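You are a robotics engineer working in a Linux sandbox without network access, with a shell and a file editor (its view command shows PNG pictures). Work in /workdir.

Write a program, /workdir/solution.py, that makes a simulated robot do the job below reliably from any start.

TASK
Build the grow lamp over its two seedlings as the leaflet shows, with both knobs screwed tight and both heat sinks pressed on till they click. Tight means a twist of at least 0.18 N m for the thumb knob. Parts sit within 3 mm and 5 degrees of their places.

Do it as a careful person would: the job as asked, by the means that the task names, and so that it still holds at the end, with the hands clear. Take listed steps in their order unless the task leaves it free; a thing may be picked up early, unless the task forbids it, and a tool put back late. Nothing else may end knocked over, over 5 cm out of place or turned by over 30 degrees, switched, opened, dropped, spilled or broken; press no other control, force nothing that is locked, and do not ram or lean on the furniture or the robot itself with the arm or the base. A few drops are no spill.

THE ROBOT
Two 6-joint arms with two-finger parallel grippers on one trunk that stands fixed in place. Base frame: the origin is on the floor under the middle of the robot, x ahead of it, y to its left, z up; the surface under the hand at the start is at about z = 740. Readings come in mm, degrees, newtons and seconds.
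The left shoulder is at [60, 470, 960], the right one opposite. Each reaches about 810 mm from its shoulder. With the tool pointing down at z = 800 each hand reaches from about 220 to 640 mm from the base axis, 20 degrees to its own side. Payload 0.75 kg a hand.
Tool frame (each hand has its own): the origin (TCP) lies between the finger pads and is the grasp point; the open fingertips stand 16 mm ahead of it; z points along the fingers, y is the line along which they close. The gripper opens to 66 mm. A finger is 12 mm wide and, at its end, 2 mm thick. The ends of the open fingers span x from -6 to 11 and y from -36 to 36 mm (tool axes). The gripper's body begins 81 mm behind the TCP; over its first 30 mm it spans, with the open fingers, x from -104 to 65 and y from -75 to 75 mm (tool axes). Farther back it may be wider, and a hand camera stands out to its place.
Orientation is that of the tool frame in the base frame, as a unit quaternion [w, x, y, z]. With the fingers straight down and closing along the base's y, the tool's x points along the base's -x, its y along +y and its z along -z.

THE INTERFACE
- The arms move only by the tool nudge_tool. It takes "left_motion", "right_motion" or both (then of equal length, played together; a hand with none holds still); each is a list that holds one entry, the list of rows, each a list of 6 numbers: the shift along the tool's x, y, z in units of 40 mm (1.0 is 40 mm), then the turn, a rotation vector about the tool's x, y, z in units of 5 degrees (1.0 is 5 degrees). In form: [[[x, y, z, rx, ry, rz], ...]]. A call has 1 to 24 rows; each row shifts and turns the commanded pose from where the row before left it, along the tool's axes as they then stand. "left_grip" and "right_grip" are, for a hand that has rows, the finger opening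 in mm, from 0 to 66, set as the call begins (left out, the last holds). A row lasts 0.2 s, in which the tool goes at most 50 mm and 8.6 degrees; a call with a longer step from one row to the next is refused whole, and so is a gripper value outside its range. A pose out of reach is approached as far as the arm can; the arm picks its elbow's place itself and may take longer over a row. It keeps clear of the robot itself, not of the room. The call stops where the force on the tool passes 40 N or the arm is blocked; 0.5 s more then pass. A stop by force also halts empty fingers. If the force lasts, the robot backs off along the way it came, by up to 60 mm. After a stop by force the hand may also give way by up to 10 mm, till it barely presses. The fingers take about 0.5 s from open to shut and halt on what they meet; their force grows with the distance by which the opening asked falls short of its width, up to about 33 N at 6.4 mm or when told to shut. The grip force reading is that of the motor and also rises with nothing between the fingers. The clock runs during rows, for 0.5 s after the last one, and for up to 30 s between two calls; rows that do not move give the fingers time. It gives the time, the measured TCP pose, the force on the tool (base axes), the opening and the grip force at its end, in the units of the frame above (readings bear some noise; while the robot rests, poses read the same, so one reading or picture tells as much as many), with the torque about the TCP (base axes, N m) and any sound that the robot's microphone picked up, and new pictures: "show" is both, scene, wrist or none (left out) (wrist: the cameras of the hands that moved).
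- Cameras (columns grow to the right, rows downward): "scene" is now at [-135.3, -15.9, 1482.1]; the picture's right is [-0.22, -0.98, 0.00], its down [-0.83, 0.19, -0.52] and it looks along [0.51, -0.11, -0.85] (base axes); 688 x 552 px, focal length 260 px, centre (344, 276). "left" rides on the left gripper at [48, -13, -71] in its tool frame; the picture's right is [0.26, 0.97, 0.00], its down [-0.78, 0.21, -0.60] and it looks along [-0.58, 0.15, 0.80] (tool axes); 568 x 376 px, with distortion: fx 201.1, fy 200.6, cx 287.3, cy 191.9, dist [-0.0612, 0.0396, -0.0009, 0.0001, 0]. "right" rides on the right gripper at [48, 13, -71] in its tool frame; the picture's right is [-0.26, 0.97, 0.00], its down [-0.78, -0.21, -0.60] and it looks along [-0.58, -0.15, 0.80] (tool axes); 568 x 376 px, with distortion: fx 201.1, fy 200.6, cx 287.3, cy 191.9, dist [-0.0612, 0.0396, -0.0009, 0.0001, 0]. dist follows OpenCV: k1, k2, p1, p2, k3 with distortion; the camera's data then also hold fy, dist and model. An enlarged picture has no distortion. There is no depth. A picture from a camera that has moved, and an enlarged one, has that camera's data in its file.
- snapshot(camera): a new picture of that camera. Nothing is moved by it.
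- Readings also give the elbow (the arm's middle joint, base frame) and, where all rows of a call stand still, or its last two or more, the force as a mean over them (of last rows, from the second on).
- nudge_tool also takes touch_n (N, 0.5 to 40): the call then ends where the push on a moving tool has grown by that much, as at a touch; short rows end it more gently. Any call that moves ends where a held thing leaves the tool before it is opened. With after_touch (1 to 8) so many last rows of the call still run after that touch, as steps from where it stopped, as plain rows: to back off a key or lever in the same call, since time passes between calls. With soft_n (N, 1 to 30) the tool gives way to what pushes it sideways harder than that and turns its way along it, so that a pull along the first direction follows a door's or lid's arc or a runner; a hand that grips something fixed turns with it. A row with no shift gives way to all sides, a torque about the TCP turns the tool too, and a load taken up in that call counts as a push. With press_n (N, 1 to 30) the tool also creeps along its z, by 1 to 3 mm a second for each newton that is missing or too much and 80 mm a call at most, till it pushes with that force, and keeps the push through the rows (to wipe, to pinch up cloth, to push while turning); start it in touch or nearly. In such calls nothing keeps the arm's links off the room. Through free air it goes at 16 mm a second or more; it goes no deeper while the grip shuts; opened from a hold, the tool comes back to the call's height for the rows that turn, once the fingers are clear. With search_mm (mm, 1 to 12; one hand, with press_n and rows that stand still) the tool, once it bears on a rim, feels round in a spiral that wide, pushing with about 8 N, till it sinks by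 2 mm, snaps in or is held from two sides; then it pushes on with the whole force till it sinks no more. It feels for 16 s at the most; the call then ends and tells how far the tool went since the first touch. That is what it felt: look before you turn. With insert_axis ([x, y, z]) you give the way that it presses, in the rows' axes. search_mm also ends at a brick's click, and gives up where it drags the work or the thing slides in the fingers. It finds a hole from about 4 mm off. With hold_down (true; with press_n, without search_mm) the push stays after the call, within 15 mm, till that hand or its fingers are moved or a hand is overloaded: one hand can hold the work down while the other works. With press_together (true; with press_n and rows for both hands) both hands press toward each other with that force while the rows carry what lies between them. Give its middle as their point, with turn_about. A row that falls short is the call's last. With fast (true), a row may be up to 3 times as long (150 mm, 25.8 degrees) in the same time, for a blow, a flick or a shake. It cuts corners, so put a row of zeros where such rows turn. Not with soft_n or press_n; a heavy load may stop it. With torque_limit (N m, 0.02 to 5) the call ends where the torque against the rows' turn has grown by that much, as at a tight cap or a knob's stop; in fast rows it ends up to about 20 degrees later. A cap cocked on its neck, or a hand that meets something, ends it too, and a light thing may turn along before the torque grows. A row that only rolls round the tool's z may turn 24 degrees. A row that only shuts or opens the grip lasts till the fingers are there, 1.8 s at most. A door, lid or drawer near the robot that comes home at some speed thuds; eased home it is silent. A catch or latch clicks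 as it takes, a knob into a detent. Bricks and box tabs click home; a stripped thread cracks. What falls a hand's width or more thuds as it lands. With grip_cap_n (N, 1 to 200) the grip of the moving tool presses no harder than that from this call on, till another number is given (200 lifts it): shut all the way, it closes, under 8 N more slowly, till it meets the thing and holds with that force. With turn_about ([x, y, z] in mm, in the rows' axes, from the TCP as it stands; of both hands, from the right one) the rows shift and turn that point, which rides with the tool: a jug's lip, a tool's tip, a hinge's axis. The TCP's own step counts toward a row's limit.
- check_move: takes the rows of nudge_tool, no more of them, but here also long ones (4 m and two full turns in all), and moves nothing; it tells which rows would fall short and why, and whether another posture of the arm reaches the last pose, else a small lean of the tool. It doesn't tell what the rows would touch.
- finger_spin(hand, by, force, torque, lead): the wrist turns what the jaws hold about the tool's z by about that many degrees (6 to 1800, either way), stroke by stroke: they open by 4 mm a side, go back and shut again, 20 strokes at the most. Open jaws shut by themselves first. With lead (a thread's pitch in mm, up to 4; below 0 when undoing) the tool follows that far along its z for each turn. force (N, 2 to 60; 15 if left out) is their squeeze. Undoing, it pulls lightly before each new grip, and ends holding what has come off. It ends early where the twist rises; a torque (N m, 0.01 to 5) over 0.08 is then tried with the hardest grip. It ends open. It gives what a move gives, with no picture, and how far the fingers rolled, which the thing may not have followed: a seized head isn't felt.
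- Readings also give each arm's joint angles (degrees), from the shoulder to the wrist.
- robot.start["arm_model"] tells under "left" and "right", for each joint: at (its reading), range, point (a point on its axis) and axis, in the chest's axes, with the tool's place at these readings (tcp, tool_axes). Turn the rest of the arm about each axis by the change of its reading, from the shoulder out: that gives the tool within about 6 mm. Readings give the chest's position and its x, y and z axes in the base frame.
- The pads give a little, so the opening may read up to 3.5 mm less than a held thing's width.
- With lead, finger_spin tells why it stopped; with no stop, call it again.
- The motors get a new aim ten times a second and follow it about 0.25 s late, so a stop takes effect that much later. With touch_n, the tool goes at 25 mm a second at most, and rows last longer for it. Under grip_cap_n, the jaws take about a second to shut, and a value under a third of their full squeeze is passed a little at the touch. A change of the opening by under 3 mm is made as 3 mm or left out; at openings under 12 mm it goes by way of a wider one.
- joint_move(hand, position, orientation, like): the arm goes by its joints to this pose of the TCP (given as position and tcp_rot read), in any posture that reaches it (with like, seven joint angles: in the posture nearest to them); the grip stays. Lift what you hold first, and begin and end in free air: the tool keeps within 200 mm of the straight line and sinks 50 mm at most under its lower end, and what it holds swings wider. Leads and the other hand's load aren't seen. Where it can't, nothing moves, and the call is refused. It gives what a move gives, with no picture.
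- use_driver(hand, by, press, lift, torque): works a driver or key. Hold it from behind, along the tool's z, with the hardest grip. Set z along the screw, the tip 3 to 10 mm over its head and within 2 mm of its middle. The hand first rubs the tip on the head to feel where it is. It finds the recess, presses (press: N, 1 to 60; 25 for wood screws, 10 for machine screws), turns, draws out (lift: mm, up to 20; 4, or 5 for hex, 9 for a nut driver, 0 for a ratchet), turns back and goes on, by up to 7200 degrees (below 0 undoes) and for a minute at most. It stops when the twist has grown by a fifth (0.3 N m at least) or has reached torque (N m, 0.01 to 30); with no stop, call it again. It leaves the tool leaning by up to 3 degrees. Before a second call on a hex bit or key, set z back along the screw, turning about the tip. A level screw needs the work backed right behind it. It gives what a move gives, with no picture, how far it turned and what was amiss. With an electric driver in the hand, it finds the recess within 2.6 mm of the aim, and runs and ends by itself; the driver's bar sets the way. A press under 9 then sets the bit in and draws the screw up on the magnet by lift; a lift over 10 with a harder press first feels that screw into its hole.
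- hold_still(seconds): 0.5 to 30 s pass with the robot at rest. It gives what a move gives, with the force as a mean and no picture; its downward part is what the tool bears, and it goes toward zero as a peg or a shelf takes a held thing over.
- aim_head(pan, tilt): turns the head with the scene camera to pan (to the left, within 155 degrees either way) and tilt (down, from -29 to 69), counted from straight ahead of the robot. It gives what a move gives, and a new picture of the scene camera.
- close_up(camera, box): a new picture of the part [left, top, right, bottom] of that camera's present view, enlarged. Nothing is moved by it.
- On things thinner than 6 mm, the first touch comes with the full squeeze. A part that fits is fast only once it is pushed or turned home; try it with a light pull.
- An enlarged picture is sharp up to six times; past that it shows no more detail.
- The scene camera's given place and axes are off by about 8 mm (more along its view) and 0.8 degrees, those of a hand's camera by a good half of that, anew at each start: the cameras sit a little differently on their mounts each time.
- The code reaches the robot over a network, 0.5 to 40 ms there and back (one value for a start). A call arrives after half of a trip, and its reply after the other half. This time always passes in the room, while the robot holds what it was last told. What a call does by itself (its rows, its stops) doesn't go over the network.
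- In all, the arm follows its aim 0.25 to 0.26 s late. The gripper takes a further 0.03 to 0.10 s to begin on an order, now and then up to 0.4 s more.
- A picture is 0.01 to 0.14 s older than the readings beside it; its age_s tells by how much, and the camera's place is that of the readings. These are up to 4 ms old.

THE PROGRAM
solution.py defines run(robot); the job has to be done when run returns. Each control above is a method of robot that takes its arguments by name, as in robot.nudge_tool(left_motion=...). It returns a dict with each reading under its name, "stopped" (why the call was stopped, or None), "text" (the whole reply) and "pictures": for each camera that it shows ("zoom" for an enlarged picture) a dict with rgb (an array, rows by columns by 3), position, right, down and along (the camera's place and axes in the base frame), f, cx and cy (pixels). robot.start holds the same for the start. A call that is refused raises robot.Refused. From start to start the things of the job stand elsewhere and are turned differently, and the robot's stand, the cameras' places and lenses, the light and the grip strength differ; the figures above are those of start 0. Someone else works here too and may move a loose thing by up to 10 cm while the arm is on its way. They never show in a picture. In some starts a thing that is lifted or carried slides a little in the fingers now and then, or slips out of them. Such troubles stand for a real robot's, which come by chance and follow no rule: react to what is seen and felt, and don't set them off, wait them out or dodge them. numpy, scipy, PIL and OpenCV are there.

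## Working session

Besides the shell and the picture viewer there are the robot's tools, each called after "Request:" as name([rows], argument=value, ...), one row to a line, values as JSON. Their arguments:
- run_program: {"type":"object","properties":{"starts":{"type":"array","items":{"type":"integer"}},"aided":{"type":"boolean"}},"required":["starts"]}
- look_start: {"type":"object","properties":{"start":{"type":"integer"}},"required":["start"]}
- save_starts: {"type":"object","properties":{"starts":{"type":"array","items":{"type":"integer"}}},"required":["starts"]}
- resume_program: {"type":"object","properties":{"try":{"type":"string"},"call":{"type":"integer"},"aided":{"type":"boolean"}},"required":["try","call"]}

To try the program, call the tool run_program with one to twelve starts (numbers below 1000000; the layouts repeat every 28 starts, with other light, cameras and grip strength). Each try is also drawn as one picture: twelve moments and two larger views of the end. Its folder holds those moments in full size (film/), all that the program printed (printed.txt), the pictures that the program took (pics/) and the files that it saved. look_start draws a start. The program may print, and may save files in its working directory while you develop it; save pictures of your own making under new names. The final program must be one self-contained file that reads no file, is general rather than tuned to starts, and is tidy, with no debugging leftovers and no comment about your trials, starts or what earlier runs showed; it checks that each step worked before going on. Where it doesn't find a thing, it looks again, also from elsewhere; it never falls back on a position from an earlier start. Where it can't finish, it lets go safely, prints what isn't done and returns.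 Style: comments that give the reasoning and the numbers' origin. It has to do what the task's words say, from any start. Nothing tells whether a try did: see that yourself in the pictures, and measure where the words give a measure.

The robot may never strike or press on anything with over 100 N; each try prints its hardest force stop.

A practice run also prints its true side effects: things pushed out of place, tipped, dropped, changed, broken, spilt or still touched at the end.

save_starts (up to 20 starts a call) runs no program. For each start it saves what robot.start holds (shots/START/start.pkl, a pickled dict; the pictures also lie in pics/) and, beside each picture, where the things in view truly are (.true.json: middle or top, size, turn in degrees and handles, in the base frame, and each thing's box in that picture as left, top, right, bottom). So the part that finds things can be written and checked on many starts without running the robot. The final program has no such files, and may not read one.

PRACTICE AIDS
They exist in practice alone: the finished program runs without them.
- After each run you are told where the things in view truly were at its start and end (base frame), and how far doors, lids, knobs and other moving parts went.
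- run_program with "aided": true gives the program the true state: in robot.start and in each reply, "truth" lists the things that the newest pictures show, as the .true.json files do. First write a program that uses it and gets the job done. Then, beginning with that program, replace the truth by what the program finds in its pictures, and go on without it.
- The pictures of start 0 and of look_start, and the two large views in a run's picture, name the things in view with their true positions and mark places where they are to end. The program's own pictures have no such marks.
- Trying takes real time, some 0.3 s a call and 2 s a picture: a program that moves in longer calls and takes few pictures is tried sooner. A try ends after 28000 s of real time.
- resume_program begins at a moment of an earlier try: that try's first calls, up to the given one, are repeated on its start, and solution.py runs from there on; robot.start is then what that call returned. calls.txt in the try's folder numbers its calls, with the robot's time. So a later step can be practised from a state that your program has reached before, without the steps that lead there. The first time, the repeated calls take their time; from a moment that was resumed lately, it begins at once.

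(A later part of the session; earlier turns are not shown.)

```bash
cd /workdir && cat src/30_arm.py; cat dev/wrap.py
```

```text
# ---------------------------------------------------------------- the arms

UPPER_ARM, FOREARM, HAND = np.array([60.0, 0.0, 300.0]), 300.0, 199.8  # from arm_model
JOINT_LOW = np.array([-170, -100, 2, -170, -100, -170.0])  # arm_model's ranges, less a margin
JOINT_HIGH = np.array([170, 69, 172, 170, 120, 170.0])
STRETCH = 598.0  # shoulder to wrist; the links add up to 606, and the aim must be free to lead
# Degrees by which a joint sags below its aim, and by which it trails it while it slides (fitted to the readings).
# The second rows are the growth of each per metre of reach.
SAG = np.array([[0, 0, 0.3, 0, 0.1, 0], [0, 2.7, 0, 0, 0, 0]])
FRICTION = np.array([[0.11, 0.3, 0.38, 0.16, 0.21, 0.21], [0, 1.7, 0, 0, 0, 0]])
STIFFNESS = np.array([43, 265, 227, 78, 37, 10.4])  # N m per radian, from the forces read while pressing


def about_y(angle):
    c, s = np.cos(np.radians(angle)), np.sin(np.radians(angle))
    return np.array([[c, 0, s], [0, 1, 0], [-s, 0, c]])


def about_z(angle):
    c, s = np.cos(np.radians(angle)), np.sin(np.radians(angle))
    return np.array([[c, -s, 0], [s, c, 0], [0, 0, 1]])


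class Arm:
    """One arm. Poses given to it and read from it are true ones, with the joints' zero errors taken out.

    The controller's aim can't be read, and it wanders by 0.4 mm a call. So it is tracked here, led by the
    joints' sag and friction, and put right after each free move from where the joints have come to rest.
    """

    def __init__(self, rig, name):
        self.rig, self.name = rig, name
        self.sign = 1 if name == "right" else -1
        model = rig.robot.start["arm_model"][name]
        self.shoulder = np.array(model["point"][1]) + np.round(rig.robot.start["chest position"])
        self.zero = np.zeros(6)  # true joint angles less read ones
        self.way = np.zeros(6)  # -1 to 1: which way each joint last slid
        self.read(rig.robot.start)
        self.plan, self.aim = self.q, self.aim_for(self.q)  # where the joints should be; what the controller is told
        self.lens = rig.robot.start["pictures"][name]
        self.nominal_mount = inv(self.tool) @ camera_pose(self.lens)
        self.mount = self.nominal_mount
        self.opening = 66.0
        self.load = self.hold = None  # the thing in the fingers, and its pose in the tool's frame
        self.source = None  # where it stood, and the grip that took it

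    def chain(self, q):
        """Joint points, joint axes and tool pose at these angles."""
        s = self.sign
        swing = about_z(s * q[0])
        elbow = self.shoulder + swing @ about_y(q[1]) @ UPPER_ARM
        fore = swing @ about_y(q[1] + q[2])
        wrist = elbow + FOREARM * fore[:, 2]
        hand = fore @ about_z(s * q[3]) @ about_y(q[4])
        points = np.array([self.shoulder, self.shoulder, elbow, wrist, wrist, wrist])
        axes = np.array([s * UP, swing[:, 1], swing[:, 1], s * fore[:, 2], hand[:, 1], s * hand[:, 2]])
        return points, axes, pose(wrist + HAND * hand[:, 2], hand @ about_z(s * q[5]))

    def solve(self, m):
        """Joint angles for a pose, elbow up and wrist bent down; out of reach, the arm is stretched."""
        x, y, z = m[:3, 3] - HAND * m[:3, 2] - self.shoulder
        upper, span = norm(UPPER_ARM), norm([x, y, z])
        bend = np.arccos(np.clip((span ** 2 - upper ** 2 - FOREARM ** 2) / (2 * upper * FOREARM), -1, 1))
        lift = np.arctan2(np.hypot(x, y), z) - np.arctan2(FOREARM * np.sin(bend), upper + FOREARM * np.cos(bend))
        crook = np.arctan2(UPPER_ARM[0], UPPER_ARM[2])
        swing, q1, q2 = np.degrees([np.arctan2(y, x), lift - crook, bend + crook])
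        r = (about_z(swing) @ about_y(q1 + q2)).T @ m[:3, :3]
        q3, q4, q5 = np.degrees([np.arctan2(r[1, 2], r[0, 2]), np.arccos(np.clip(r[2, 2], -1, 1)),
                                 np.arctan2(r[2, 1], -r[2, 0])])
        return np.array([self.sign * swing, q1, q2, self.sign * q3, q4, self.sign * q5])

    def angles(self, m):
        """The read angles at which the tool truly stands at m."""
        return self.solve(m) - self.zero

    def true_pose(self, q):
        return self.chain(q + self.zero)[2]

    def slack(self, m):
        """How far inside its reach (mm) and joint ranges (degrees) the arm is at m; below 0 it can't."""
        if norm(m[:3, 3] - HAND * m[:3, 2] - self.shoulder) > STRETCH + 6:
            return -10.0
        q = self.angles(m)
        span = norm(self.chain(q)[0][3] - self.shoulder)
        # The wrist is kept well bent and the forearm little rolled: a straight wrist flips over.
        return min(STRETCH - span, *(q - JOINT_LOW), *(JOINT_HIGH - q), q[4] - 13, 75 - abs(q[3]))

    def read(self, reply):
        """Fuse the readings of pose (0.1 mm, 0.12 degrees) and joints (0.1 degrees) into joint angles."""
        q = np.delete(np.array(reply[self.name + "_joint angles"], float), 2)
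        w, x, y, z = reply[self.name + "_tcp_rot"]
        points, axes, m = self.chain(q)
        miss = np.r_[(reply[self.name + "_position"] - m[:3, 3]) / 0.1,
                     turn_of(Rotation.from_quat([x, y, z, w]).as_matrix() @ m[:3, :3].T) / 0.12, np.zeros(6)]
        slope = np.vstack([np.radians(np.cross(axes, m[:3, 3] - points).T) / 0.1, axes.T / 0.12, np.eye(6) / 0.1])
        self.q = q + np.linalg.lstsq(slope, miss, rcond=None)[0]
        self.gap = reply[self.name + "_finger_gap"]

    @property
    def tool(self):
        return self.true_pose(self.q)

    def aim_for(self, q):
        reach = norm((self.chain(q)[0][3] - self.shoulder)[:2]) / 1000
        return self.chain(q + (1, reach) @ (self.way * FRICTION - SAG))[2]

    def correct(self, trust):
        """Take that share of each joint's miss as an error of the tracked aim."""
        self.aim = self.chain(self.solve(self.aim) + trust * np.clip(self.q - self.plan, -1.5, 1.5))[2]

    def send(self, aims, **options):
        """Play a list of aim poses as rows; ends at the first stop and tells why."""
        longest = 126 if options.get("fast") else 42  # a row may turn by 8.6 degrees, a fast one three times that
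        aims = [between(a, b, (i + 1) / count) for a, b in zip([self.aim] + aims, aims)
                for count in [int(span_of(a, b) / longest) + 1] for i in range(count)]
        for first in range(0, len(aims), 24):
            rows, before = [], self.aim
            for aim in aims[first:first + 24]:
                step = inv(before) @ aim
                rows.append([*map(float, step[:3, 3] / 40), *map(float, turn_of(step[:3, :3]) / 5)])
                before = aim
            reply = self.rig.call("nudge_tool", **{self.name + "_motion": [rows], self.name + "_grip": self.opening},
                                  **options)
            stop = reply["stopped"] or ("out of reach" if "out of reach" in reply["text"] else None)
            self.aim = before
            if stop:
                self.plan, self.aim, self.way = self.q, self.chain(self.q)[2], 0 * self.way
            if self.lost_load():
                raise Trouble(f"the {self.load.kind.name} slipped out of the fingers")
            if stop:
                return stop
        return None

    def lost_load(self):
        return self.load is not None and self.gap < self.load.kind.width - 6

    def paced(self, path, pace):
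        """The way through these joint angles cut into rows of up to pace mm, easing in and out."""
        path = np.array([self.plan] + list(path))
        fine = np.vstack([path[:1]] + [np.linspace(a, b, int(np.abs(b - a).max() / 2) + 2)[1:]
                                       for a, b in zip(path, path[1:])])
        poses = [self.chain(q)[2] for q in fine]
        way = np.cumsum([0] + [span_of(a, b) + 1e-6 for a, b in zip(poses, poses[1:])])
        steps = []
        while sum(steps) < way[-1]:
            count = len(steps) + 1
            steps = [min(pace, 4 * 2.2 ** i, 2.5 * 2.0 ** (count - 1 - i)) for i in range(count)]
        marks = np.cumsum(steps) * way[-1] / sum(steps)
        return np.column_stack([np.interp(marks, way, column) for column in fine.T])

    def follow(self, path, pace=30.0, learn=0.6, **options):
        """Go through a list of joint angles (with no pace, one a row). learn is 0 where the hand may touch."""
        start, aims = self.plan, []
        for q in self.paced(path, pace) if pace else path:
            self.plan, self.way = q, np.clip(self.way + (q - self.plan) / 0.03, -1, 1)
            aims.append(self.aim_for(q))
        stop = self.send(aims, **options)
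        self.correct(learn * (np.abs(self.way) > 0.9) * (np.abs(self.plan - start) > 0.02))
        return stop

    def line(self, goal, pace=15.0, learn=0.6):
        """Straight to a pose."""
        here = self.true_pose(self.plan)
        count = int(span_of(here, goal) / 10) + 1
        return self.follow([self.angles(between(here, goal, (i + 1) / count)) for i in range(count)], pace, learn)

    def glide(self, goal, point=(0, 0, 0), side=0.5, spin=1.0):
        """Come down on a pose again and again, till that point of the tool is within side mm of its upright line.

        A joint that sticks may be anywhere in its friction band. So each is made to slide in from one side;
        then a stroke repeats to 0.4 mm, and the arm can go on down with no joint turning back.
        """
        q = self.angles(goal)
        top = self.angles(raised(goal, 12)) - q
        top = np.where(top < 0, -1, 1) * np.maximum(np.abs(top), 0.3)
        for trust in (0.6, 0.5, 0.5, 0.5):
            self.follow([q + part * top for part in (1, 1, 0.55, 0.2, 0)], None, 0)
            self.correct(trust)
            miss = apply(self.tool, point) - apply(goal, point)
            if norm(miss[:2]) < side and abs(miss[2]) < 2.5 and abs(wrap(yaw_of(self.tool) - yaw_of(goal))) < spin:
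                return

    def relax(self):
        """Stop pushing."""
        self.plan, self.way = self.q, 0 * self.way
        self.follow([self.q], None)

    def grip(self, opening, force=200, rows=1):
        self.opening = float(opening)
        self.send([self.aim] * rows, grip_cap_n=force)
        return self.gap



# ================================================================ development wrapper
import sys, pickle, time, base64, zlib, traceback, functools
np.set_printoptions(precision=2, suppress=True, linewidth=220)
KINDS={k.name:k for k in (BASE,SAUCER,BAR,POST,POT,SHADE,MODULE,KNOB,SINK,HOLDER)}
NAMES={'lamp base':BASE,'pot saucer':SAUCER,'lamp bar':BAR,'square post':POST,'seedling pot':POT,'lamp shade':SHADE,'light module':MODULE,'thumb knob':KNOB,'heat sink':SINK,'post holder':HOLDER}
class DEV: out=None; n=0; t=0; depth=0; fits=[]; g=None; done=[]; log=[]; last=None; truth=None; pics=0
def P(*a): print('%4d %5.0f '%(DEV.n,DEV.t)+'  '*DEV.depth+' '.join(map(str,a)),file=DEV.out,flush=True)
def v6(m): return np.r_[m[:3,3],turn_of(m[:3,:3])]
def kname(shape): return next((k.name for k in KINDS.values() if k.shape is shape),'?')
def brief(x):
    if isinstance(x,Arm): return x.name[0].upper()
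    if isinstance(x,Thing): return '%s%s'%(x.kind.name,x.at.round().astype(int))
    if isinstance(x,Kind): return x.name
    if isinstance(x,Place): return ('place' if x.carrier else 'spot')+str(x.pose[:3,3].round().astype(int))
    if isinstance(x,np.ndarray) and x.shape==(4,4): return str(x[:3,3].round(1))
    if isinstance(x,(tuple,list)): return '('+','.join(map(brief,x))+')'
    if isinstance(x,float): return '%.2f'%x
    return str(x)
def traced(cls,name,inline=False):
    f=getattr(cls,name)
    @functools.wraps(f)
    def w(self,*a,**k):
        if not inline: P(name,*map(brief,a))
        DEV.depth+=1
        try: r=f(self,*a,**k)
        except Trouble as e:
            if not hasattr(e,'told'): e.told=1; P('TROUBLE',e)
            raise
        finally: DEV.depth-=1
        if inline: P(name,*map(brief,a),'->',brief(r))
        elif r is False: P('-> False')
        return r
    setattr(cls,name,w)
_call=Rig.call
def call(self,name,**k):
    DEV.n+=1; r=_call(self,name,**k)
    if 'time' in r: DEV.t=r['time']
    if 'left_position' in r: DEV.last=r
    DEV.log.append((name,k,{a:b for a,b in r.items() if a not in('pictures','truth')},[(a.q.copy(),a.aim) for a in self.arms]))
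    extra=[l for l in r.get('text','').split('\n') if re.search('heard|reach',l) and 'none' not in l.lower()]
    if r.get('stopped') or extra: P('!!',name,r.get('stopped'),extra)
    return r
Rig.call=call
_fit=fit
def fit(views,shape,start,freedom,spans=(2.5,1.5,1.,.7),others=(),prior=None,frame=np.eye(4)):
    r=_fit(views,shape,start,freedom,spans,others,prior,frame); ref=getattr(DEV,'ref',None); ref=start if ref is None else ref
    i=len(DEV.fits); v=views[0]
    if hasattr(v,'tool'):
        P('fit#%d %s %.2f'%(i,kname(shape),r[1]),r[0][:3,3],'yaw %.1f tilt %.1f'%(yaw_of(r[0]),tilt_of(r[0])),'d',v6(inv(ref@frame)@r[0]@frame).round(1))
        DEV.fits.append(dict(n=DEV.n,png=cv2.imencode('.png',v.rgb)[1],blocked=cv2.imencode('.png',v.blocked)[1],f=v.f,middle=v.middle,camera=v.camera,tool=v.tool,kind=kname(shape),ref=ref,start=start,args=getattr(DEV,'args',None),freedom=freedom,others=[(kname(s),m) for s,m in others],frame=frame,result=r))
    return r
_locate=locate
def locate(views,shape,m,extent,*a,**k):
    DEV.ref=m; DEV.args=extent
    try: return _locate(views,shape,m,extent,*a,**k)
    finally: DEV.ref=DEV.args=None
_line,_glide,_grip=Arm.line,Arm.glide,Arm.grip
def rt(arm,e,at):
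    u=at[:2]-arm.shoulder[:2]; u=u/norm(u); return np.array([e[:2]@u,e[1]*u[0]-e[0]*u[1],e[2]]).round(1)
def line(self,goal,*a,**k):
    r=_line(self,goal,*a,**k); p=self.hold[:3,3] if self.load else np.zeros(3)
    if VERBOSE: P('line z%.1f'%goal[2,3],'err',rt(self,apply(self.tool,p)-apply(goal,p),goal[:3,3]),turn_of(self.tool[:3,:3]@goal[:3,:3].T).round(1),'F',DEV.last[self.name+'_force'],self.gap)
    return r
def glide(self,goal,point=(0,0,0),*a,**k):
    n=DEV.n; r=_glide(self,goal,point,*a,**k)
    if VERBOSE: P('glide %d'%(DEV.n-n),'err',rt(self,apply(self.tool,point)-apply(goal,point),goal[:3,3]),turn_of(self.tool[:3,:3]@goal[:3,:3].T).round(1))
    return r
def grip(self,*a,**k):
    r=_grip(self,*a,**k)
    if VERBOSE: P('grip',a,r,DEV.last[self.name+'_finger_force'])
    return r
Arm.line,Arm.glide,Arm.grip=line,glide,grip
for n_ in TRACED:
    if hasattr(Builder,n_): traced(Builder,n_)
for n_ in ('plan','sits','tap'): traced(Builder,n_,True)
def state(g):
    return dict(n=DEV.n,things=[{**t.__dict__,'kind':t.kind.name} for t in g.things],done=list(DEV.done),
        rig={k:v for k,v in g.__dict__.items() if k not in('robot','arms','things','base','active') and not callable(v)},
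        arms=[{**{k:v for k,v in a.__dict__.items() if k!='rig'},'lens':{**a.lens,'rgb':0*a.lens['rgb']},'load':g.things.index(a.load) if a.load else None} for a in g.arms])
def checkpoint(g,tag):
    open('cp_%s.bin'%tag,'wb').write(zlib.compress(pickle.dumps(state(g)))); P('CHECKPOINT',tag,'call',DEV.n)
def restore(robot,s):
    g=Builder.__new__(Builder); g.robot=robot; g.__dict__.update(s['rig']); g.things=[]; g.arms=[]
    for d in s['things']:
        t=Thing.__new__(Thing); t.__dict__.update(d); t.kind=KINDS[d['kind']]; g.things.append(t)
    for d in s['arms']:
        a=Arm.__new__(Arm); a.__dict__.update(d); a.rig=g; a.load=None if d['load'] is None else g.things[d['load']]; g.arms.append(a)
    g.base=g.all(BASE)[0]; g.active=g.arms[0]; DEV.n=s['n']; DEV.replay=list(s['done']); DEV.done=list(s['done']); DEV.last=robot.start
    return g
_mount=Builder.mount
def mount(self,kind,*a,**k):
    if getattr(DEV,'replay',None): return self.things[DEV.replay.pop(0)]
    if len(DEV.done)>=STOP_AFTER: raise StopIteration
    t=_mount(self,kind,*a,**k); DEV.done.append(self.things.index(t)); checkpoint(self,len(DEV.done)); return t
Builder.mount=mount
def true_of(name,at):
    T=[t for t in DEV.last.get('truth') or [] if name in t['name']]
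    t=min(T,key=lambda t:norm(np.array(t['centre'][:2])-at[:2]),default=None)
    return t and (t['centre'],t['yaw'],t['tilt'])
def report(a,tag):
    r=DEV.last; P(tag,'tool',a.tool[:3,3],'yaw %.1f'%yaw_of(a.tool),'gap',a.gap,r[a.name+'_finger_force'],'F',r[a.name+'_force'],'T',r[a.name+'_torque'])
def said(r): P('TEXT',[l for l in r['text'].split('\n') if not re.match(r'(left|right|chest|head|time|truth)',l)])
def true_things(g):
    r=g.call('snapshot',camera='scene'); return r.get('truth') or []
def run(robot):
    DEV.out=open('out.txt','w'); DEV.n=0; DEV.fits=[]; DEV.done=[]; DEV.log=[]; DEV.depth=0; DEV.replay=None; t0=time.process_time()
    try:
        if STATE: g=restore(robot,pickle.loads(zlib.decompress(base64.b64decode(STATE))))
        else:
            g=Builder(robot); begin(g); checkpoint(g,0)
        DEV.g=g; experiment(g)
    except StopIteration: pass
    except Exception as e:
        P('END',traceback.format_exc() if not isinstance(e,Trouble) else e); print('FAILED',repr(e))
    finally:
        P('cpu %.0f'%(time.process_time()-t0)); pickle.dump(DEV.fits,open('fits.pkl','wb')); pickle.dump(DEV.log,open('log.pkl','wb')); DEV.out.close()
def begin(g):
    g.prepare(); P('base',v6(g.base.pose))
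    for a in g.arms: P(a.name,a.zero,v6(a.mount@inv(a.nominal_mount)))
    cv2.imwrite('clutter.png',np.dstack([g.clutter-TABLE,g.ground().tops-TABLE,60*g.table]).clip(0,255).astype(np.uint8)[::-1,::-1])
_take=Builder.take_stock
def take_stock(self,outlook):
    old=list(self.things); _take(self,outlook); DEV.pics+=1; v=outlook.view
    pickle.dump(dict(rgb=cv2.imencode('.png',v.rgb)[1],blocked=cv2.imencode('.png',v.blocked)[1],f=v.f,middle=v.middle,camera=v.camera,things=[(t.kind.name,t.pose,t.fitted,t in old) for t in self.things]),open('stock_%d.pkl'%DEV.pics,'wb'))
    P('stock#%d'%DEV.pics,'gone',brief([t for t in old if t not in self.things]),'new',brief([t for t in self.things if t not in old]),'missing',brief(self.missing()))
Builder.take_stock=take_stock
_align=Builder.align_head
def align_head(self,v,seen):
    _align(self,v,seen); pickle.dump(dict(rgb=cv2.imencode('.png',v.rgb)[1],blocked=cv2.imencode('.png',v.blocked)[1],f=v.f,middle=v.middle,camera=v.camera),open('first.pkl','wb'))
Builder.align_head=align_head
_sits=Builder.sits
def sits(self,arm,thing,place):
    r=_sits(self,arm,thing,place); miss=inv(place.pose)@thing.pose
    P('  miss',miss[:3,3].round(1),'tilt %.1f yaw %.1f'%(tilt_of(miss),wrap(yaw_of(miss),thing.kind.symmetry or 1)),'true',true_of(next(k for k,v in NAMES.items() if v is thing.kind),thing.at)); return r
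Builder.sits=sits
_follow=Arm.follow
def follow(self,path,pace=30.,learn=.6,**k):
    r=_follow(self,path,pace,learn,**k); f=sys._getframe(1)
    if f.f_code.co_name=='press': report(self,'  push %d'%f.f_locals['force'])
    if f.f_code.co_name=='stroke' and not learn:
        L=f.f_locals; P('  piece %d of %d'%(L['angle']+L['step'],L['turned']+L['step']),'twist %.2f'%(10.4*self.sign*np.radians(self.plan-self.q)[5]),'T %.2f'%DEV.last[self.name+'_torque'][2],'err',(self.tool-self.true_pose(self.plan))[:3,3].round(1),self.gap)
    return r
Arm.follow=follow
def experiment(g):
    try: g.build()
    finally: g.withdraw(); P('doubts',g.doubts); print('doubts',g.doubts,'fitted',sum(t.fitted for t in g.things))
```

```bash
cd /workdir && grep -v -E "^\s*[0-9]+\s+[0-9]+\s+(line|glide|grip|fit#|piece)" runs/027_start20/out.txt | cut -c1-220 | tail -70
```

```text
 115   208       sits L post[322   1 742] spot[320   0 740] -> True
 115   208         miss [ 2.7 -0.   1.6] tilt 0.1 yaw -2.3 true None
 115   208   plan pot[685 290 740] place[492 -39 758] -> (5.60,L,(345,25,0),place[492 -39 758],(225,25,0))
 115   208   pick L pot[685 290 740] (345,25,0)
 123   223   put L place[492 -39 758] (225,25,0)
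 134   237     tap L place[492 -38 757] [488.3 -34.5 802.3] -> -0.73
 134   237   let_go L pot
 138   241   sits L pot[492 -38 757] place[492 -38 757] -> True
 138   241     miss [ 0.5 -0.3 -0.1] tilt 0.2 yaw 0.4 true None
 138   241 CHECKPOINT 3 call 138
 138   241 open_up
 138   241 mount post place[491 132 755]
 138   241   plan post[322   1 742] place[491 132 755] -> (0.46,L,(270,0,0),place[491 132 755],(270,0,0))
 138   241   plan post[532 271 750] place[491 132 755] -> (0.69,L,(270,0,0),place[491 132 755],(270,0,0))
 138   241   pick L post[322   1 742] (270,0,0)
 145   255   put L place[491 132 755] (270,0,0)
 162   277     tap L place[491 133 755] [491.4 133.  874. ] -> -0.58
 162   277   let_go L post
 166   281   sits L post[490 133 756] place[491 133 755] -> True
 166   281     miss [-0.3  0.6  1.3] tilt 0.2 yaw -0.7 true None
 166   281 CHECKPOINT 4 call 166
 166   281 mount post place[ 493 -103  754]
 166   281   plan post[532 271 750] place[ 493 -103  754] -> (6.94,L,(270,0,0),spot[380   0 740],(270,0,0))
 166   281   pick L post[532 271 750] (270,0,0)
 174   297   put L spot[380   0 740] (270,0,0)
 181   306   let_go L post
 185   311   sits L post[379   3 741] spot[380   0 740] -> True
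 185   311     miss [1.3 2.4 1. ] tilt 0.5 yaw 1.3 true None
 185   311   plan post[379   3 741] place[ 493 -103  754] -> (0.47,R,(0,0,0),place[ 493 -103  754],(270,0,0))
 185   311   pick R post[379   3 741] (0,0,0)
 193   329   put R place[ 493 -103  754] (270,0,0)
 209   351     tap R place[ 493 -103  755] [ 493.4 -103.5  876.6] -> -0.74
 209   351   let_go R post
 213   355   sits R post[ 493 -103  754] place[ 493 -103  755] -> True
 213   355     miss [-0.2  0.  -0.7] tilt 0.1 yaw 1.4 true None
 213   355 CHECKPOINT 5 call 213
 213   355 mount bar place[492  15 895]
 213   355   plan bar[611  76 740] place[492  15 895] -> (15.01,L,(180,20,115),place[492  15 895],(180,20,115))
 213   355   pick L bar[611  76 740] (180,20,115)
 216   365   -> False
 216   365   plan bar[612  75 738] place[492  15 895] -> (inf,R,None,place[492  15 895],None)
 216   365   make_room (bar[612  75 738])
 216   365     TROUBLE no grip reaches the bar
 216   365   recover
 219   370     survey [612.81 195.75 779.43]
 227   376       stock#3 gone () new () missing ()
 227   376   plan bar[612  75 738] place[492  15 895] -> (inf,R,None,place[492  15 895],None)
 227   376   make_room (bar[612  75 738])
 227   376     TROUBLE no grip reaches the bar
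 227   376   recover
 230   382     survey [ 247.93  479.5  1028.67]
 238   384       stock#4 gone () new () missing ()
 238   384   plan bar[612  75 738] place[492  15 895] -> (inf,R,None,place[492  15 895],None)
 238   384   make_room (bar[612  75 738])
 238   384     TROUBLE no grip reaches the bar
 238   384   recover
 240   390     survey [ 248.28  478.34 1028.86]
 248   393       stock#5 gone () new () missing ()
 248   393   plan bar[612  75 738] place[492  15 895] -> (inf,R,None,place[492  15 895],None)
 248   393   make_room (bar[612  75 738])
 248   393     TROUBLE no grip reaches the bar
 248   393   recover
 250   398     survey [ 249.36  481.72 1028.67]
 258   401       stock#6 gone () new () missing ()
 258   401   plan bar[612  75 738] place[492  15 895] -> (inf,R,None,place[492  15 895],None)
 258   401   make_room (bar[612  75 738])
 258   401     TROUBLE no grip reaches the bar
 258   401 doubts []
 258   401 END no grip reaches the bar
 258   401 cpu 62
```

```bash
cd /workdir && grep -v -E "^\s*[0-9]+\s+[0-9]+\s+(line|glide|grip|piece)" runs/027_start27/out.txt | cut -c1-200 | tail -110 | head -70
```

```text
 367   572     TROUBLE the place for the bar is not seen
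 367   572   recover
 370   576     put R spot[ 631 -228  740] (0,35,0)
 372   579       fit#108 bar 0.88 [ 633.74 -226.32  768.51] yaw 87.5 tilt 0.4 d [ 0.1  0.   0.  -0.1  0.   0. ]
 377   585     let_go R bar
 380   588     forget bar[ 633 -227  742]
 380   588     survey [554.47 -88.64 968.92]
 388   594       stock#7 gone () new () missing (bar)
 390   601       fit#109 bar 0.32 [ 729.94 -206.1   740.  ] yaw 9.8 tilt 0.0 d [-8.1 -2.2  0.   0.   0.  -0.2]
 390   601       fit#110 bar 0.25 [ 638.27 -134.41  740.  ] yaw 88.2 tilt 0.0 d [ 0.6  6.7 -0.  -0.   0.  -1.8]
 390   601       fit#111 bar 0.39 [ 615.45 -221.82  740.  ] yaw 66.6 tilt 0.0 d [15.4 -0.3  0.   0.   0.   6.6]
 390   601       fit#112 bar 0.30 [792.18 -92.35 740.  ] yaw 104.6 tilt 0.0 d [ -7.3 -13.6   0.    0.    0.    4.6]
 390   601       fit#113 bar 0.24 [ 542.88 -131.81  740.  ] yaw -2.9 tilt 0.0 d [ 2.9  8.2 -0.   0.   0.  -2.9]
 390   601       fit#114 bar 0.16 [634.38 -23.99 740.  ] yaw 91.9 tilt 0.0 d [ 3.5 10.6 -0.  -0.   0.   1.9]
 390   601       stock#8 gone () new () missing (bar)
 393   611       fit#115 bar 0.85 [ 635.78 -228.7   740.01] yaw 88.2 tilt 0.0 d [ 8.8  4.2  0.  -0.   0.  -1.8]
 393   611       stock#9 gone () new (bar[ 636 -229  740]) missing ()
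 393   611   plan bar[ 636 -229  740] place[557 -55 894] -> (8.72,R,(0,35,0),place[557 -55 894],(0,35,0))
 393   611   pick R bar[ 636 -229  740] (0,35,0)
 396   621     fit#116 bar 0.94 [ 635.17 -225.31  739.92] yaw 88.0 tilt 0.2 d [ 3.4  0.7 -0.1  0.1 -0.2 -0.1]
 401   628   put R place[557 -55 894] (0,35,0)
 404   633     fit#117 bar 0.87 [555.56 -58.21 934.18] yaw 88.7 tilt 0.9 d [ 1.5 -1.   0.4  0.1 -0.1 -0.2]
 405   633     fit#118 post 0.00 [557.73  63.73 754.72] yaw 89.2 tilt 0.2 d [ 0. -0.  0. -0.  0.  0.]
 406   633     fit#119 post 0.00 [557.73  63.73 754.72] yaw 89.2 tilt 0.2 d [ 0. -0.  0. -0.  0.  0.]
 408   635     fit#120 bar 0.88 [532.29 -57.26 950.8 ] yaw 89.1 tilt 0.1 d [-0.4 -0.1 -0.3 -0.2  0.3 -0.1]
 409   635     fit#121 post 0.00 [557.73  63.73 754.72] yaw 89.2 tilt 0.2 d [ 0. -0.  0. -0.  0.  0.]
 410   635     fit#122 post 0.00 [557.73  63.73 754.72] yaw 89.2 tilt 0.2 d [ 0. -0.  0. -0.  0.  0.]
 412   637     fit#123 bar 0.92 [506.07 -29.25 936.88] yaw 89.0 tilt 0.2 d [ 0.1 -0.   0.   0.1 -0.  -0. ]
 413   637     fit#124 post 0.00 [557.73  63.73 754.72] yaw 89.2 tilt 0.2 d [ 0. -0.  0. -0.  0.  0.]
 414   637     fit#125 post 0.00 [557.73  63.73 754.72] yaw 89.2 tilt 0.2 d [ 0. -0.  0. -0.  0.  0.]
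 414   637     TROUBLE the place for the bar is not seen
 414   637   recover
 416   640     put R spot[ 635 -225  740] (0,35,0)
 419   645       fit#126 bar 0.86 [ 636.66 -225.14  764.99] yaw 88.5 tilt 0.2 d [-0.2  0.1 -0.1 -0.2  0.   0. ]
 424   650     let_go R bar
 427   654     forget bar[ 634 -224  741]
 427   654     survey [505.53 -34.08 955.07]
 435   660       stock#10 gone () new () missing (bar)
 437   666       fit#127 bar 0.28 [ 725.38 -211.78  740.  ] yaw 12.9 tilt 0.0 d [-13.5  -7.   -0.   -0.    0.    2.9]
 437   666       fit#128 bar 0.27 [ 637.75 -134.9   740.  ] yaw 88.8 tilt 0.0 d [ 5.1  7.3 -0.  -0.   0.  -1.2]
 437   666       fit#129 bar 0.22 [ 605.84 -245.66  740.  ] yaw 42.3 tilt 0.0 d [ -4.4 -11.3  -0.   -0.    0.   -7.7]
 437   666       fit#130 bar 0.22 [791.11 -94.73 740.  ] yaw 105.3 tilt 0.0 d [ -9.5 -12.1  -0.    0.   -0.    5.3]
 437   666       fit#131 bar 0.16 [ 536.39 -155.17  740.  ] yaw 8.7 tilt 0.0 d [ -3.6 -10.2  -0.   -0.    0.    8.7]
 437   666       fit#132 bar 0.15 [644.56 -29.52 740.  ] yaw 86.3 tilt 0.0 d [-2.   0.4 -0.   0.   0.  -3.7]
 437   666       stock#11 gone () new () missing (bar)
 440   676       fit#133 bar 0.85 [ 636.25 -226.45  740.01] yaw 88.8 tilt 0.0 d [ 8.6  6.3  0.  -0.   0.  -1.2]
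 440   676       stock#12 gone () new (bar[ 636 -226  740]) missing ()
 440   676   plan bar[ 636 -226  740] place[557 -55 894] -> (8.78,R,(0,35,0),place[557 -55 894],(0,35,0))
 440   676   pick R bar[ 636 -226  740] (0,35,0)
 443   687     fit#134 bar 0.93 [ 635.18 -223.31  739.83] yaw 88.6 tilt 0.2 d [ 3.1  1.1 -0.2  0.1 -0.2 -0.2]
 449   696   put R place[557 -55 894] (0,35,0)
 452   700     fit#135 bar 0.90 [555.76 -57.73 930.99] yaw 88.9 tilt 0.9 d [ 0.6 -1.   0.3 -0.1  0.2 -0.3]
 453   700     fit#136 post 0.00 [557.73  63.73 754.72] yaw 89.2 tilt 0.2 d [ 0. -0.  0. -0.  0.  0.]
 454   700     fit#137 post 0.00 [557.73  63.73 754.72] yaw 89.2 tilt 0.2 d [ 0. -0.  0. -0.  0.  0.]
 456   702     fit#138 bar 0.89 [532.77 -56.47 950.79] yaw 88.8 tilt 0.3 d [ 0.2 -0.   0.1 -0.  -0.  -0.1]
 457   702     fit#139 post 0.00 [557.73  63.73 754.72] yaw 89.2 tilt 0.2 d [ 0. -0.  0. -0.  0.  0.]
 458   702     fit#140 post 0.00 [557.73  63.73 754.72] yaw 89.2 tilt 0.2 d [ 0. -0.  0. -0.  0.  0.]
 460   704     fit#141 bar 0.87 [504.69 -31.35 938.03] yaw 88.8 tilt 0.3 d [ 0.3  0.1  0.3  0.2 -0.3  0.1]
 461   704     fit#142 post 0.00 [557.73  63.73 754.72] yaw 89.2 tilt 0.2 d [ 0. -0.  0. -0.  0.  0.]
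 462   704     fit#143 post 0.00 [557.73  63.73 754.72] yaw 89.2 tilt 0.2 d [ 0. -0.  0. -0.  0.  0.]
 462   704     TROUBLE the place for the bar is not seen
 462   704   recover
 464   708     put R spot[ 635 -223  740] (0,35,0)
 466   712       fit#144 bar 0.85 [ 637.11 -220.45  768.43] yaw 88.7 tilt 0.6 d [-0.3 -0.2 -0.3 -0.2  0.3 -0. ]
 471   717     let_go R bar
 474   720     forget bar[ 636 -220  741]
 474   720     survey [504.45 -36.34 956.19]
 482   726       stock#13 gone () new () missing (bar)
 484   732       fit#145 bar 0.28 [ 731.8  -203.66  740.  ] yaw 6.4 tilt 0.0 d [-8.3  0.3 -0.  -0.   0.  -3.6]
 484   732       fit#146 bar 0.25 [ 639.85 -136.64  740.  ] yaw 89.0 tilt 0.0 d [-1.6  7.6 -0.  -0.   0.  -1. ]
```

```bash
cd /workdir && grep -v -E "^\s*[0-9]+\s+[0-9]+\s+(line|glide|grip|piece|fit#)" runs/027_start20/out.txt | cut -c1-200 | head -42; echo ------; grep -v -E "^\s*[0-9]+\s+[0-9]+\s+(line|glide|grip|piece|fit#)" runs/027_start27/out.txt | cut -c1-200 | head -100 | grep -v -E "let_go|miss|sits|CHECK"
```

```text
   9     8 stock#1 gone () new (saucer[348  -1 740],bar[606  56 740],post holder[564 255 740],post[595 257 750],post[531 250 750],pot[445 220 740],pot[682 266 740],heat sink[ 441 -280  740],heat sink[
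   9     8 calibrate base[493  -2 740]
  46    94 stock#2 gone () new (saucer[350  13 740],bar[611  76 740],post holder[564 276 740],post[598 279 750],post[532 271 750],pot[444 238 740],pot[685 290 740],heat sink[ 449 -267  740],heat sink[
  46    94 base [491.29  14.63 740.     0.     0.    90.52]
  46    94 right [ 1.58  0.22 -0.4  -2.47 -0.59  3.72] [ 2.29  2.05 -2.45 -0.08 -0.28  0.08]
  46    94 left [ 0.36  0.64 -0.33 -2.48  2.05  0.09] [-2.89 -6.03 -4.9  -0.47 -0.32 -0.  ]
  46    94 CHECKPOINT 0 call 46
  46    94 mount saucer place[491  15 754]
  46    94   plan saucer[350  13 740] place[491  15 754] -> (4.29,L,(270,15,0),place[491  15 754],(270,15,0))
  46    94   pick L saucer[350  13 740] (270,15,0)
  56   121   put L place[491  15 754] (270,15,0)
  66   135     tap L place[491  14 755] [490.4  14.8 785.3] -> 0.97
  66   135   let_go L saucer
  70   138   sits L saucer[493  13 755] place[491  14 755] -> True
  70   138     miss [-0.6 -1.3  0.7] tilt 0.7 yaw -0.3 true None
  70   138 CHECKPOINT 1 call 70
  70   138 mount pot place[493  65 758]
  70   138   plan pot[444 238 740] place[493  65 758] -> (2.62,L,(75,10,0),place[493  65 758],(225,10,0))
  70   138   plan pot[685 290 740] place[493  65 758] -> (inf,R,None,place[493  65 758],None)
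  70   138   pick L pot[444 238 740] (75,10,0)
  78   152   put L place[493  65 758] (225,10,0)
  93   174     tap L place[491  65 758] [491.6  65.9 807.7] -> -1.41
  93   174   let_go L pot
  97   178   sits L pot[492  66 757] place[491  65 758] -> True
  97   178     miss [ 0.4 -0.4 -1.1] tilt 0.2 yaw -0.2 true None
  97   178 CHECKPOINT 2 call 97
  97   178 mount pot place[492 -39 758]
  97   178   plan pot[685 290 740] place[492 -39 758] -> (inf,R,None,place[492 -39 758],None)
  97   178   make_room (pot[685 290 740])
  97   178     set_aside post[598 279 750] [[ 684.93  255.96  777.27]
 [ 684.15  253.06  777.27]
 [ 672.22  259.37  772.49]
 ...
 [ 374.5   389.15 1015.47]
 [ 374.5   407.15 1015.47]
 [ 374.5   425.15 1015.47]]
  97   178       pick L post[598 279 750] (270,5,0)
 104   194       put L spot[320   0 740] (270,5,0)
 111   204       let_go L post
 115   208       sits L post[322   1 742] spot[320   0 740] -> True
 115   208         miss [ 2.7 -0.   1.6] tilt 0.1 yaw -2.3 true None
 115   208   plan pot[685 290 740] place[492 -39 758] -> (5.60,L,(345,25,0),place[492 -39 758],(225,25,0))
------
   9     8 stock#1 gone () new (saucer[389 -60 740],bar[ 657 -127  740],post holder[633 184 740],post[663 178 750],post[600 189 750],pot[503 134 740],pot[408 142 740],heat sink[ 392 -315  740],heat si
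   9     8 calibrate base[541 -65 740]
  47    93 stock#2 gone () new (saucer[409 -52 740],bar[ 683 -119  740],post holder[655 197 740],post[688 191 750],post[623 201 750],pot[524 145 740],pot[428 152 740],heat sink[ 414 -308  740],heat si
  47    93 base [556.84 -55.3  740.     0.     0.    88.48]
  47    93 right [ 0.4   0.32 -0.5  -1.4   0.22  0.14] [-7.14  0.08  6.22 -0.08  0.09  0.  ]
  47    93 left [-1.31 -0.12  0.57  2.75 -0.3  -4.19] [-0.07  0.06 -0.03 -0.02  0.57  0.09]
  47    93 mount saucer place[557 -55 754]
  47    93   plan saucer[409 -52 740] place[557 -55 754] -> (5.33,R,(270,20,0),place[557 -55 754],(270,20,0))
  47    93   pick R saucer[409 -52 740] (270,20,0)
  58   120   put R place[557 -55 754] (270,20,0)
  70   136     tap R place[557 -56 754] [554.7 -56.8 783.3] -> 5.49
  80   148     tap R place[557 -56 754] [553.7 -56.6 783.4] -> -0.04
  84   151 make_room (bar[ 683 -119  740]) (pot[ 556 -108  757],pot[558  -4 757],post[ 554 -174  754],post[560  62 754]) (post[688 191 750],post[623 201 750],pot[524 145 740],pot[428 152 740])
  84   151   set_aside shade[ 621 -309  740] [[ 719.42 -256.77  740.  ]
 [ 700.69 -259.35  740.  ]
 [ 681.96 -261.94  740.  ]
 ...
 [ 382.58 -384.43  982.43]
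 [ 382.58 -366.43  982.43]
 [ 382.58 -348.43  982.43]]
  84   151     pick R shade[ 621 -309  740] (15,0,0)
  92   169     put R spot[ 400 -120  740] (45,0,0)
 103   183 make_room (bar[ 683 -119  740]) (pot[ 556 -108  757],pot[558  -4 757],post[ 554 -174  754],post[560  62 754]) (post[688 191 750],post[623 201 750],pot[524 145 740],pot[428 152 740])
 103   183   drag bar[ 683 -119  740] R ([ 687.7 -172.4  760.5],[ 682.7 -181.   760.5],[ 677.7 -189.7  760.5],[ 672.7 -198.3  760.5],[ 667.7 -207.   760.5],[ 662.7 -215.7  760.5],[ 657.7 -224.3  760.5
 113   202     forget bar[ 683 -118  740]
 113   202     survey [ 617.38 -293.46  760.55]
 121   208 mount pot place[557  -4 758]
 121   208   plan pot[524 145 740] place[557  -4 758] -> (7.78,L,(285,30,0),place[557  -4 758],(225,30,0))
 121   208   plan pot[428 152 740] place[557  -4 758] -> (6.13,L,(90,30,0),place[557  -4 758],(225,30,0))
 121   208   pick L pot[428 152 740] (90,30,0)
 129   225   put L place[557  -4 758] (225,30,0)
 144   247     tap L place[556  -4 759] [555.2  -0.3 805.8] -> -2.63
 148   251 mount pot place[ 553 -108  758]
 148   251   plan pot[524 145 740] place[ 553 -108  758] -> (7.93,L,(315,0,0),spot[400   0 740],(300,0,0))
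 148   251   pick L pot[524 145 740] (315,0,0)
 156   265   put L spot[400   0 740] (300,0,0)
 167   278   plan pot[405  -2 740] place[ 553 -108  758] -> (1.52,R,(60,10,0),place[ 553 -108  758],(300,10,0))
 167   278   pick R pot[405  -2 740] (60,10,0)
 175   296   put R place[ 553 -108  758] (300,10,0)
 186   311     tap R place[ 555 -110  759] [ 553.8 -111.7  807. ] -> 4.63
 190   315 open_up
 190   315   set_aside knob[ 503 -223  740]
 190   315     pick R knob[ 503 -223  740] (45,0,0)
 200   337     put R spot[ 360 -160  740] (45,0,0)
 211   349 -> False
 211   349 open_up
 211   349 mount post place[560  62 754]
 211   349   plan post[688 191 750] place[560  62 754] -> (inf,R,None,place[560  62 754],None)
 211   349   plan post[623 201 750] place[560  62 754] -> (5.83,L,(270,30,0),place[560  62 754],(270,30,0))
 211   349   pick L post[623 201 750] (270,30,0)
 221   372   put L place[560  62 754] (270,30,0)
 237   391     tap L place[558  63 754] [551.8  65.8 876.1] -> -1.12
 241   396 mount post place[ 552 -172  755]
 241   396   plan post[688 191 750] place[ 552 -172  755] -> (12.56,L,(270,35,0),spot[380 -60 740],(270,35,0))
 241   396   pick L post[688 191 750] (270,35,0)
 252   415   put L spot[380 -60 740] (270,35,0)
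 264   431   plan post[386 -62 741] place[ 552 -172  755] -> (1.18,R,(0,5,0),place[ 552 -172  755],(270,5,0))
 264   431   pick R post[386 -62 741] (0,5,0)
 273   451   put R place[ 552 -172  755] (270,5,0)
 290   472     tap R place[ 554 -173  755] [ 552.9 -173.8  877.9] -> -0.92
 294   476 mount bar place[557 -55 894]
 294   476   plan bar[ 628 -232  740] place[557 -55 894] -> (8.50,R,(0,35,0),place[557 -55 894],(0,35,0))
 294   476   pick R bar[ 628 -232  740] (0,35,0)
 305   495   put R place[557 -55 894] (0,35,0)
 317   503     TROUBLE the place for the bar is not seen
 317   503   recover
```

```bash
cd /workdir && grep -v -E "^\s*[0-9]+\s+[0-9]+\s+(line|glide|grip|piece)" runs/027_start21/out.txt | cut -c1-220 | sed -n '/CHECKPOINT 6/,$p' | grep -v -E "let_go|miss" | head -90
```

```text
 283   464 CHECKPOINT 6 call 283
 283   464 mount knob place[438 102 910]
 283   464   plan knob[ 744 -222  740] place[438 102 910] -> (16.62,R,(30,45,0),spot[300 180 740],(75,45,0))
 283   464   plan knob[ 289 -186  740] place[438 102 910] -> (8.31,R,(60,0,0),spot[280   0 740],(60,0,0))
 283   464   pick R knob[ 289 -186  740] (60,0,0)
 286   478     fit#83 knob 0.87 [ 289.33 -186.04  740.29] yaw 6.1 tilt 0.1 d [ 0.2 -0.4  0.3 -0.1  0.1 -1.3]
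 291   485   put R spot[280   0 740] (60,0,0)
 293   488     fit#84 knob 0.82 [281.48  -0.48 765.26] yaw -0.7 tilt 0.1 d [ 0.5 -0.3 -0.1 -0.1 -0.3  0.5]
 302   497     fit#85 knob 0.87 [280.68  -0.12 740.55] yaw -1.1 tilt 0.4 d [ 0.7  0.5  0.6 -0.1  0.4 -0. ]
 302   497   sits R knob[281   0 741] spot[280   0 740] -> True
 302   497   plan knob[ 744 -222  740] place[438 102 910] -> (16.62,R,(30,45,0),spot[300 180 740],(75,45,0))
 302   497   plan knob[281   0 741] place[438 102 910] -> (2.08,L,(300,0,0),place[438 102 910],(330,0,0))
 302   497   pick L knob[281   0 741] (300,0,0)
 305   510     fit#86 knob 0.00 [281.29   0.76 740.44] yaw 4.7 tilt 0.4 d [ 0.6  0.9 -0.1  0.  -0.   5.9]
 305   510     forget knob[281   0 741]
 305   510     survey [280.68  -0.12 740.55]
 313   517   -> False
 313   517   plan knob[ 744 -222  740] place[438 102 910] -> (16.12,R,(30,45,0),spot[280 200 740],(75,45,0))
 313   517   plan knob[329  82 740] place[438 102 910] -> (5.14,L,(165,0,0),place[438 102 910],(330,0,0))
 313   517   pick L knob[329  82 740] (165,0,0)
 316   530     fit#87 knob 0.83 [328.72  81.9  740.34] yaw 3.7 tilt 0.1 d [-0.1 -0.   0.3 -0.1  0.  -0.5]
 322   538   put L place[438 102 910] (330,0,0)
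 325   549     fit#88 knob 0.79 [431.52 134.04 940.06] yaw -111.3 tilt 0.6 d [ 2.1  1.4  0.4 -0.1  0.3 -0.6]
 326   549     fit#89 post 0.80 [436.51  99.5  755.4 ] yaw 85.1 tilt 0.4 d [-1.9  0.4 -0.2 -0.  -0.   0. ]
 333   556       fit#90 knob 0.77 [433.48 101.97 917.96] yaw -110.1 tilt 0.7 d [-0.  -0.  -0.  -0.1 -0.   0.1]
 333   556     tap L place[437 100 909] [432.9 106.9 934.3] -> 8.40
 335   558     fit#91 knob 0.79 [435.28 102.37 935.39] yaw -109.6 tilt 0.8 d [-0. -0.  0. -0. -0.  0.]
 340   563       fit#92 knob 0.78 [437.47 100.45 915.34] yaw -110.5 tilt 0.3 d [-0.   0.   0.1 -0.2 -0.1 -0.2]
 340   563     tap L place[437 100 909] [437.9 103.5 934.4] -> 5.88
 340   563   screw L place[437 100 909] (330,0,0)
 340   563     forget knob[438 100 915]
 448   801     fit#93 knob 0.83 [437.58 100.25 908.09] yaw 87.0 tilt 0.4 d [ 0.2 -0.3 -1.3  0.3  0.2  1.9]
 448   801   sits L knob[438 100 908] place[437 100 909] -> True
 448   801 CHECKPOINT 7 call 448
 448   801 mount knob place[ 423 -136  907]
 448   801   plan knob[ 744 -222  740] place[ 423 -136  907] -> (16.98,R,(30,45,0),spot[ 300 -180  740],(270,45,0))
 448   801   pick R knob[ 744 -222  740] (30,45,0)
 452   814     fit#94 knob 0.81 [ 741.79 -220.99  740.29] yaw -9.0 tilt 0.2 d [-2.   0.2  0.3  0.1 -0.1  1.3]
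 453   814     fit#95 light module 0.00 [ 667.18 -254.02  740.  ] yaw 0.0 tilt 0.0 d [ 0. -0.  0.  0. -0. -0.]
 459   823   put R spot[ 300 -180  740] (270,45,0)
 462   832     fit#96 knob 0.80 [ 300.54 -175.68  766.89] yaw -118.6 tilt 0.3 d [-0.1 -0.4 -0.1 -0.3  0.5 -0.3]
 471   841     fit#97 knob 0.66 [ 299.88 -179.9   740.31] yaw -118.2 tilt 0.2 d [-0.1 -0.3 -0.2 -0.1  0.1 -0.1]
 471   841   sits R knob[ 300 -180  740] spot[ 300 -180  740] -> True
 471   841   plan knob[ 300 -180  740] place[ 423 -136  907] -> (2.29,R,(195,0,0),place[ 423 -136  907],(150,0,0))
 471   841   pick R knob[ 300 -180  740] (195,0,0)
 474   850     fit#98 knob 0.88 [ 300.26 -180.17  740.28] yaw -118.2 tilt 0.2 d [ 0.1  0.5 -0.   0.  -0.1  0.1]
 479   857   put R place[ 423 -136  907] (150,0,0)
 481   862     fit#99 knob 0.75 [ 416.09 -101.77  937.03] yaw -48.6 tilt 0.2 d [ 0.  -0.2 -0.2 -0.1 -0.3  0.3]
 482   862     fit#100 post 0.68 [ 422.2  -134.68  754.31] yaw -3.9 tilt 0.3 d [ 0.1  0.2  1.  -0.   0.   0. ]
 489   870       fit#101 knob 0.79 [ 421.88 -138.3   918.41] yaw -48.7 tilt 0.6 d [ 0. -0.  0. -0.  0.  0.]
 489   870     tap R place[ 423 -135  908] [ 420.  -140.5  935.1] -> 9.63
 491   872     fit#102 knob 0.78 [ 422.75 -139.22  927.29] yaw -48.8 tilt 0.4 d [-0.  0. -0.  0. -0.  0.]
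 499   881       fit#103 knob 0.80 [ 424.06 -134.16  915.68] yaw -48.9 tilt 0.2 d [-0.  -0.   0.  -0.6 -0.2  0. ]
 499   881     tap R place[ 423 -135  908] [ 423.3 -135.6  935.1] -> 7.05
 499   881   screw R place[ 423 -135  908] (150,0,0)
 499   881     forget knob[ 424 -135  915]
 612  1129     fit#104 knob 0.86 [ 426.76 -134.45  908.43] yaw -19.1 tilt 0.3 d [  3.9   1.2   0.1  -0.2  -0.3 -15.2]
 613  1129     fit#105 post 0.00 [ 422.2  -134.68  754.31] yaw -3.9 tilt 0.3 d [ 0. -0.  0.  0.  0.  0.]
 614  1129     fit#106 post 0.00 [ 422.2  -134.68  754.31] yaw -3.9 tilt 0.3 d [ 0. -0.  0.  0.  0.  0.]
 614  1129   sits R knob[ 427 -134  908] place[ 423 -135  908] -> False
 614  1129   plan knob[ 427 -134  908] place[ 423 -135  908] -> (2.06,R,(60,0,0),place[ 423 -135  908],(150,0,0))
 614  1129   pick R knob[ 427 -134  908] (60,0,0)
 616  1135     fit#107 knob 0.90 [ 426.39 -134.96  908.57] yaw -19.1 tilt 0.1 d [-0.2 -0.6  0.1  0.   0.2 -0. ]
 621  1142   put R place[ 423 -135  908] (150,0,0)
 624  1148     fit#108 knob 0.63 [ 428.15 -116.35  942.62] yaw 82.7 tilt 2.2 d [ 1.9 -0.8  0.8 -0.4 -1.  -2.1]
 624  1148     fit#109 knob 0.57 [ 428.1  -116.28  942.35] yaw 80.6 tilt 2.4 d [ 1.8 -0.8  0.5 -0.2 -1.3 -4.2]
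 624  1148     fit#110 knob 0.77 [ 428.07 -115.72  940.94] yaw 84.1 tilt 5.9 d [ 0.3 -0.3 -1.  -0.7 -4.9 -0.5]
 625  1148     fit#111 post 0.25 [ 423.62 -136.04  754.29] yaw -3.9 tilt 0.3 d [ 1.5 -1.2 -0.  -0.   0.   0. ]
 626  1148     fit#112 post 0.25 [ 425.25 -136.96  754.31] yaw -7.4 tilt 0.3 d [ 3.2 -2.1 -0.  -0.   0.  -3.5]
 629  1151     fit#113 knob 0.75 [ 385.14 -128.08  935.45] yaw 89.6 tilt 11.6 d [ 0.1  0.2 -0.4  0.9 -8.   2.9]
 630  1151     fit#114 post 0.29 [ 418.07 -131.78  754.4 ] yaw -3.9 tilt 0.4 d [-4.2  2.6  0.1 -0.   0.   0. ]
 631  1151     fit#115 post 0.33 [ 426.96 -122.67  754.27] yaw -0.4 tilt 0.4 d [ 4.  12.3 -0.   0.   0.   3.5]
 634  1155     fit#116 knob 0.49 [ 446.91 -128.45  938.45] yaw 85.4 tilt 9.7 d [ 0.7 -0.3  1.  -0.   3.7 -1.9]
 634  1155     fit#117 knob 0.65 [ 445.39 -127.49  937.23] yaw 85.2 tilt 5.4 d [ 0.3 -0.3  0.  -0.   7.9 -2.4]
 634  1155     fit#118 knob 0.64 [ 445.08 -127.23  937.01] yaw 85.1 tilt 4.3 d [ 0.3 -0.3 -0.2  0.1  9.  -2.6]
 635  1155     fit#119 post 0.00 [ 422.16 -134.81  754.31] yaw -3.9 tilt 0.3 d [-0.  -0.1 -0.  -0.  -0.  -0. ]
 636  1155     fit#120 post 0.09 [ 429.99 -138.85  754.28] yaw -12.1 tilt 0.4 d [ 7.9 -3.8 -0.   0.  -0.  -8.3]
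 636  1155     TROUBLE the place for the knob is not seen
 636  1155   recover
 639  1160     put R spot[280   0 740] (60,0,0)
 640  1168       !! nudge_tool stopped in row 18 (right hand): the force on the tool passed its limit at 62 N (the readings are from after the stop); the commanded pose is now the measured one []
 640  1168       TROUBLE the right arm was stopped on its way: stopped in row 18 (right hand): the force on the tool passed its limit at 62 N (the readings are from after the stop); the commanded pose is now the measured
 640  1168   recover
 642  1171     put R spot[280   0 740] (60,0,0)
 643  1176       !! nudge_tool stopped in row 7 (right hand): the force on the tool passed its limit at 64 N (the readings are from after the stop); the commanded pose is now the measured one []
 643  1176       TROUBLE the right arm was stopped on its way: stopped in row 7 (right hand): the force on the tool passed its limit at 64 N (the readings are from after the stop); the commanded pose is now the measured 
 643  1176   recover
 645  1180     put R spot[280   0 740] (60,0,0)
 646  1184       !! nudge_tool stopped in row 7 (right hand): the force on the tool passed its limit at 56 N (the readings are from after the stop); the commanded pose is now the measured one []
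 646  1184       TROUBLE the right arm was stopped on its way: stopped in row 7 (right hand): the force on the tool passed its limit at 56 N (the readings are from after the stop); the commanded pose is now the measured 
```

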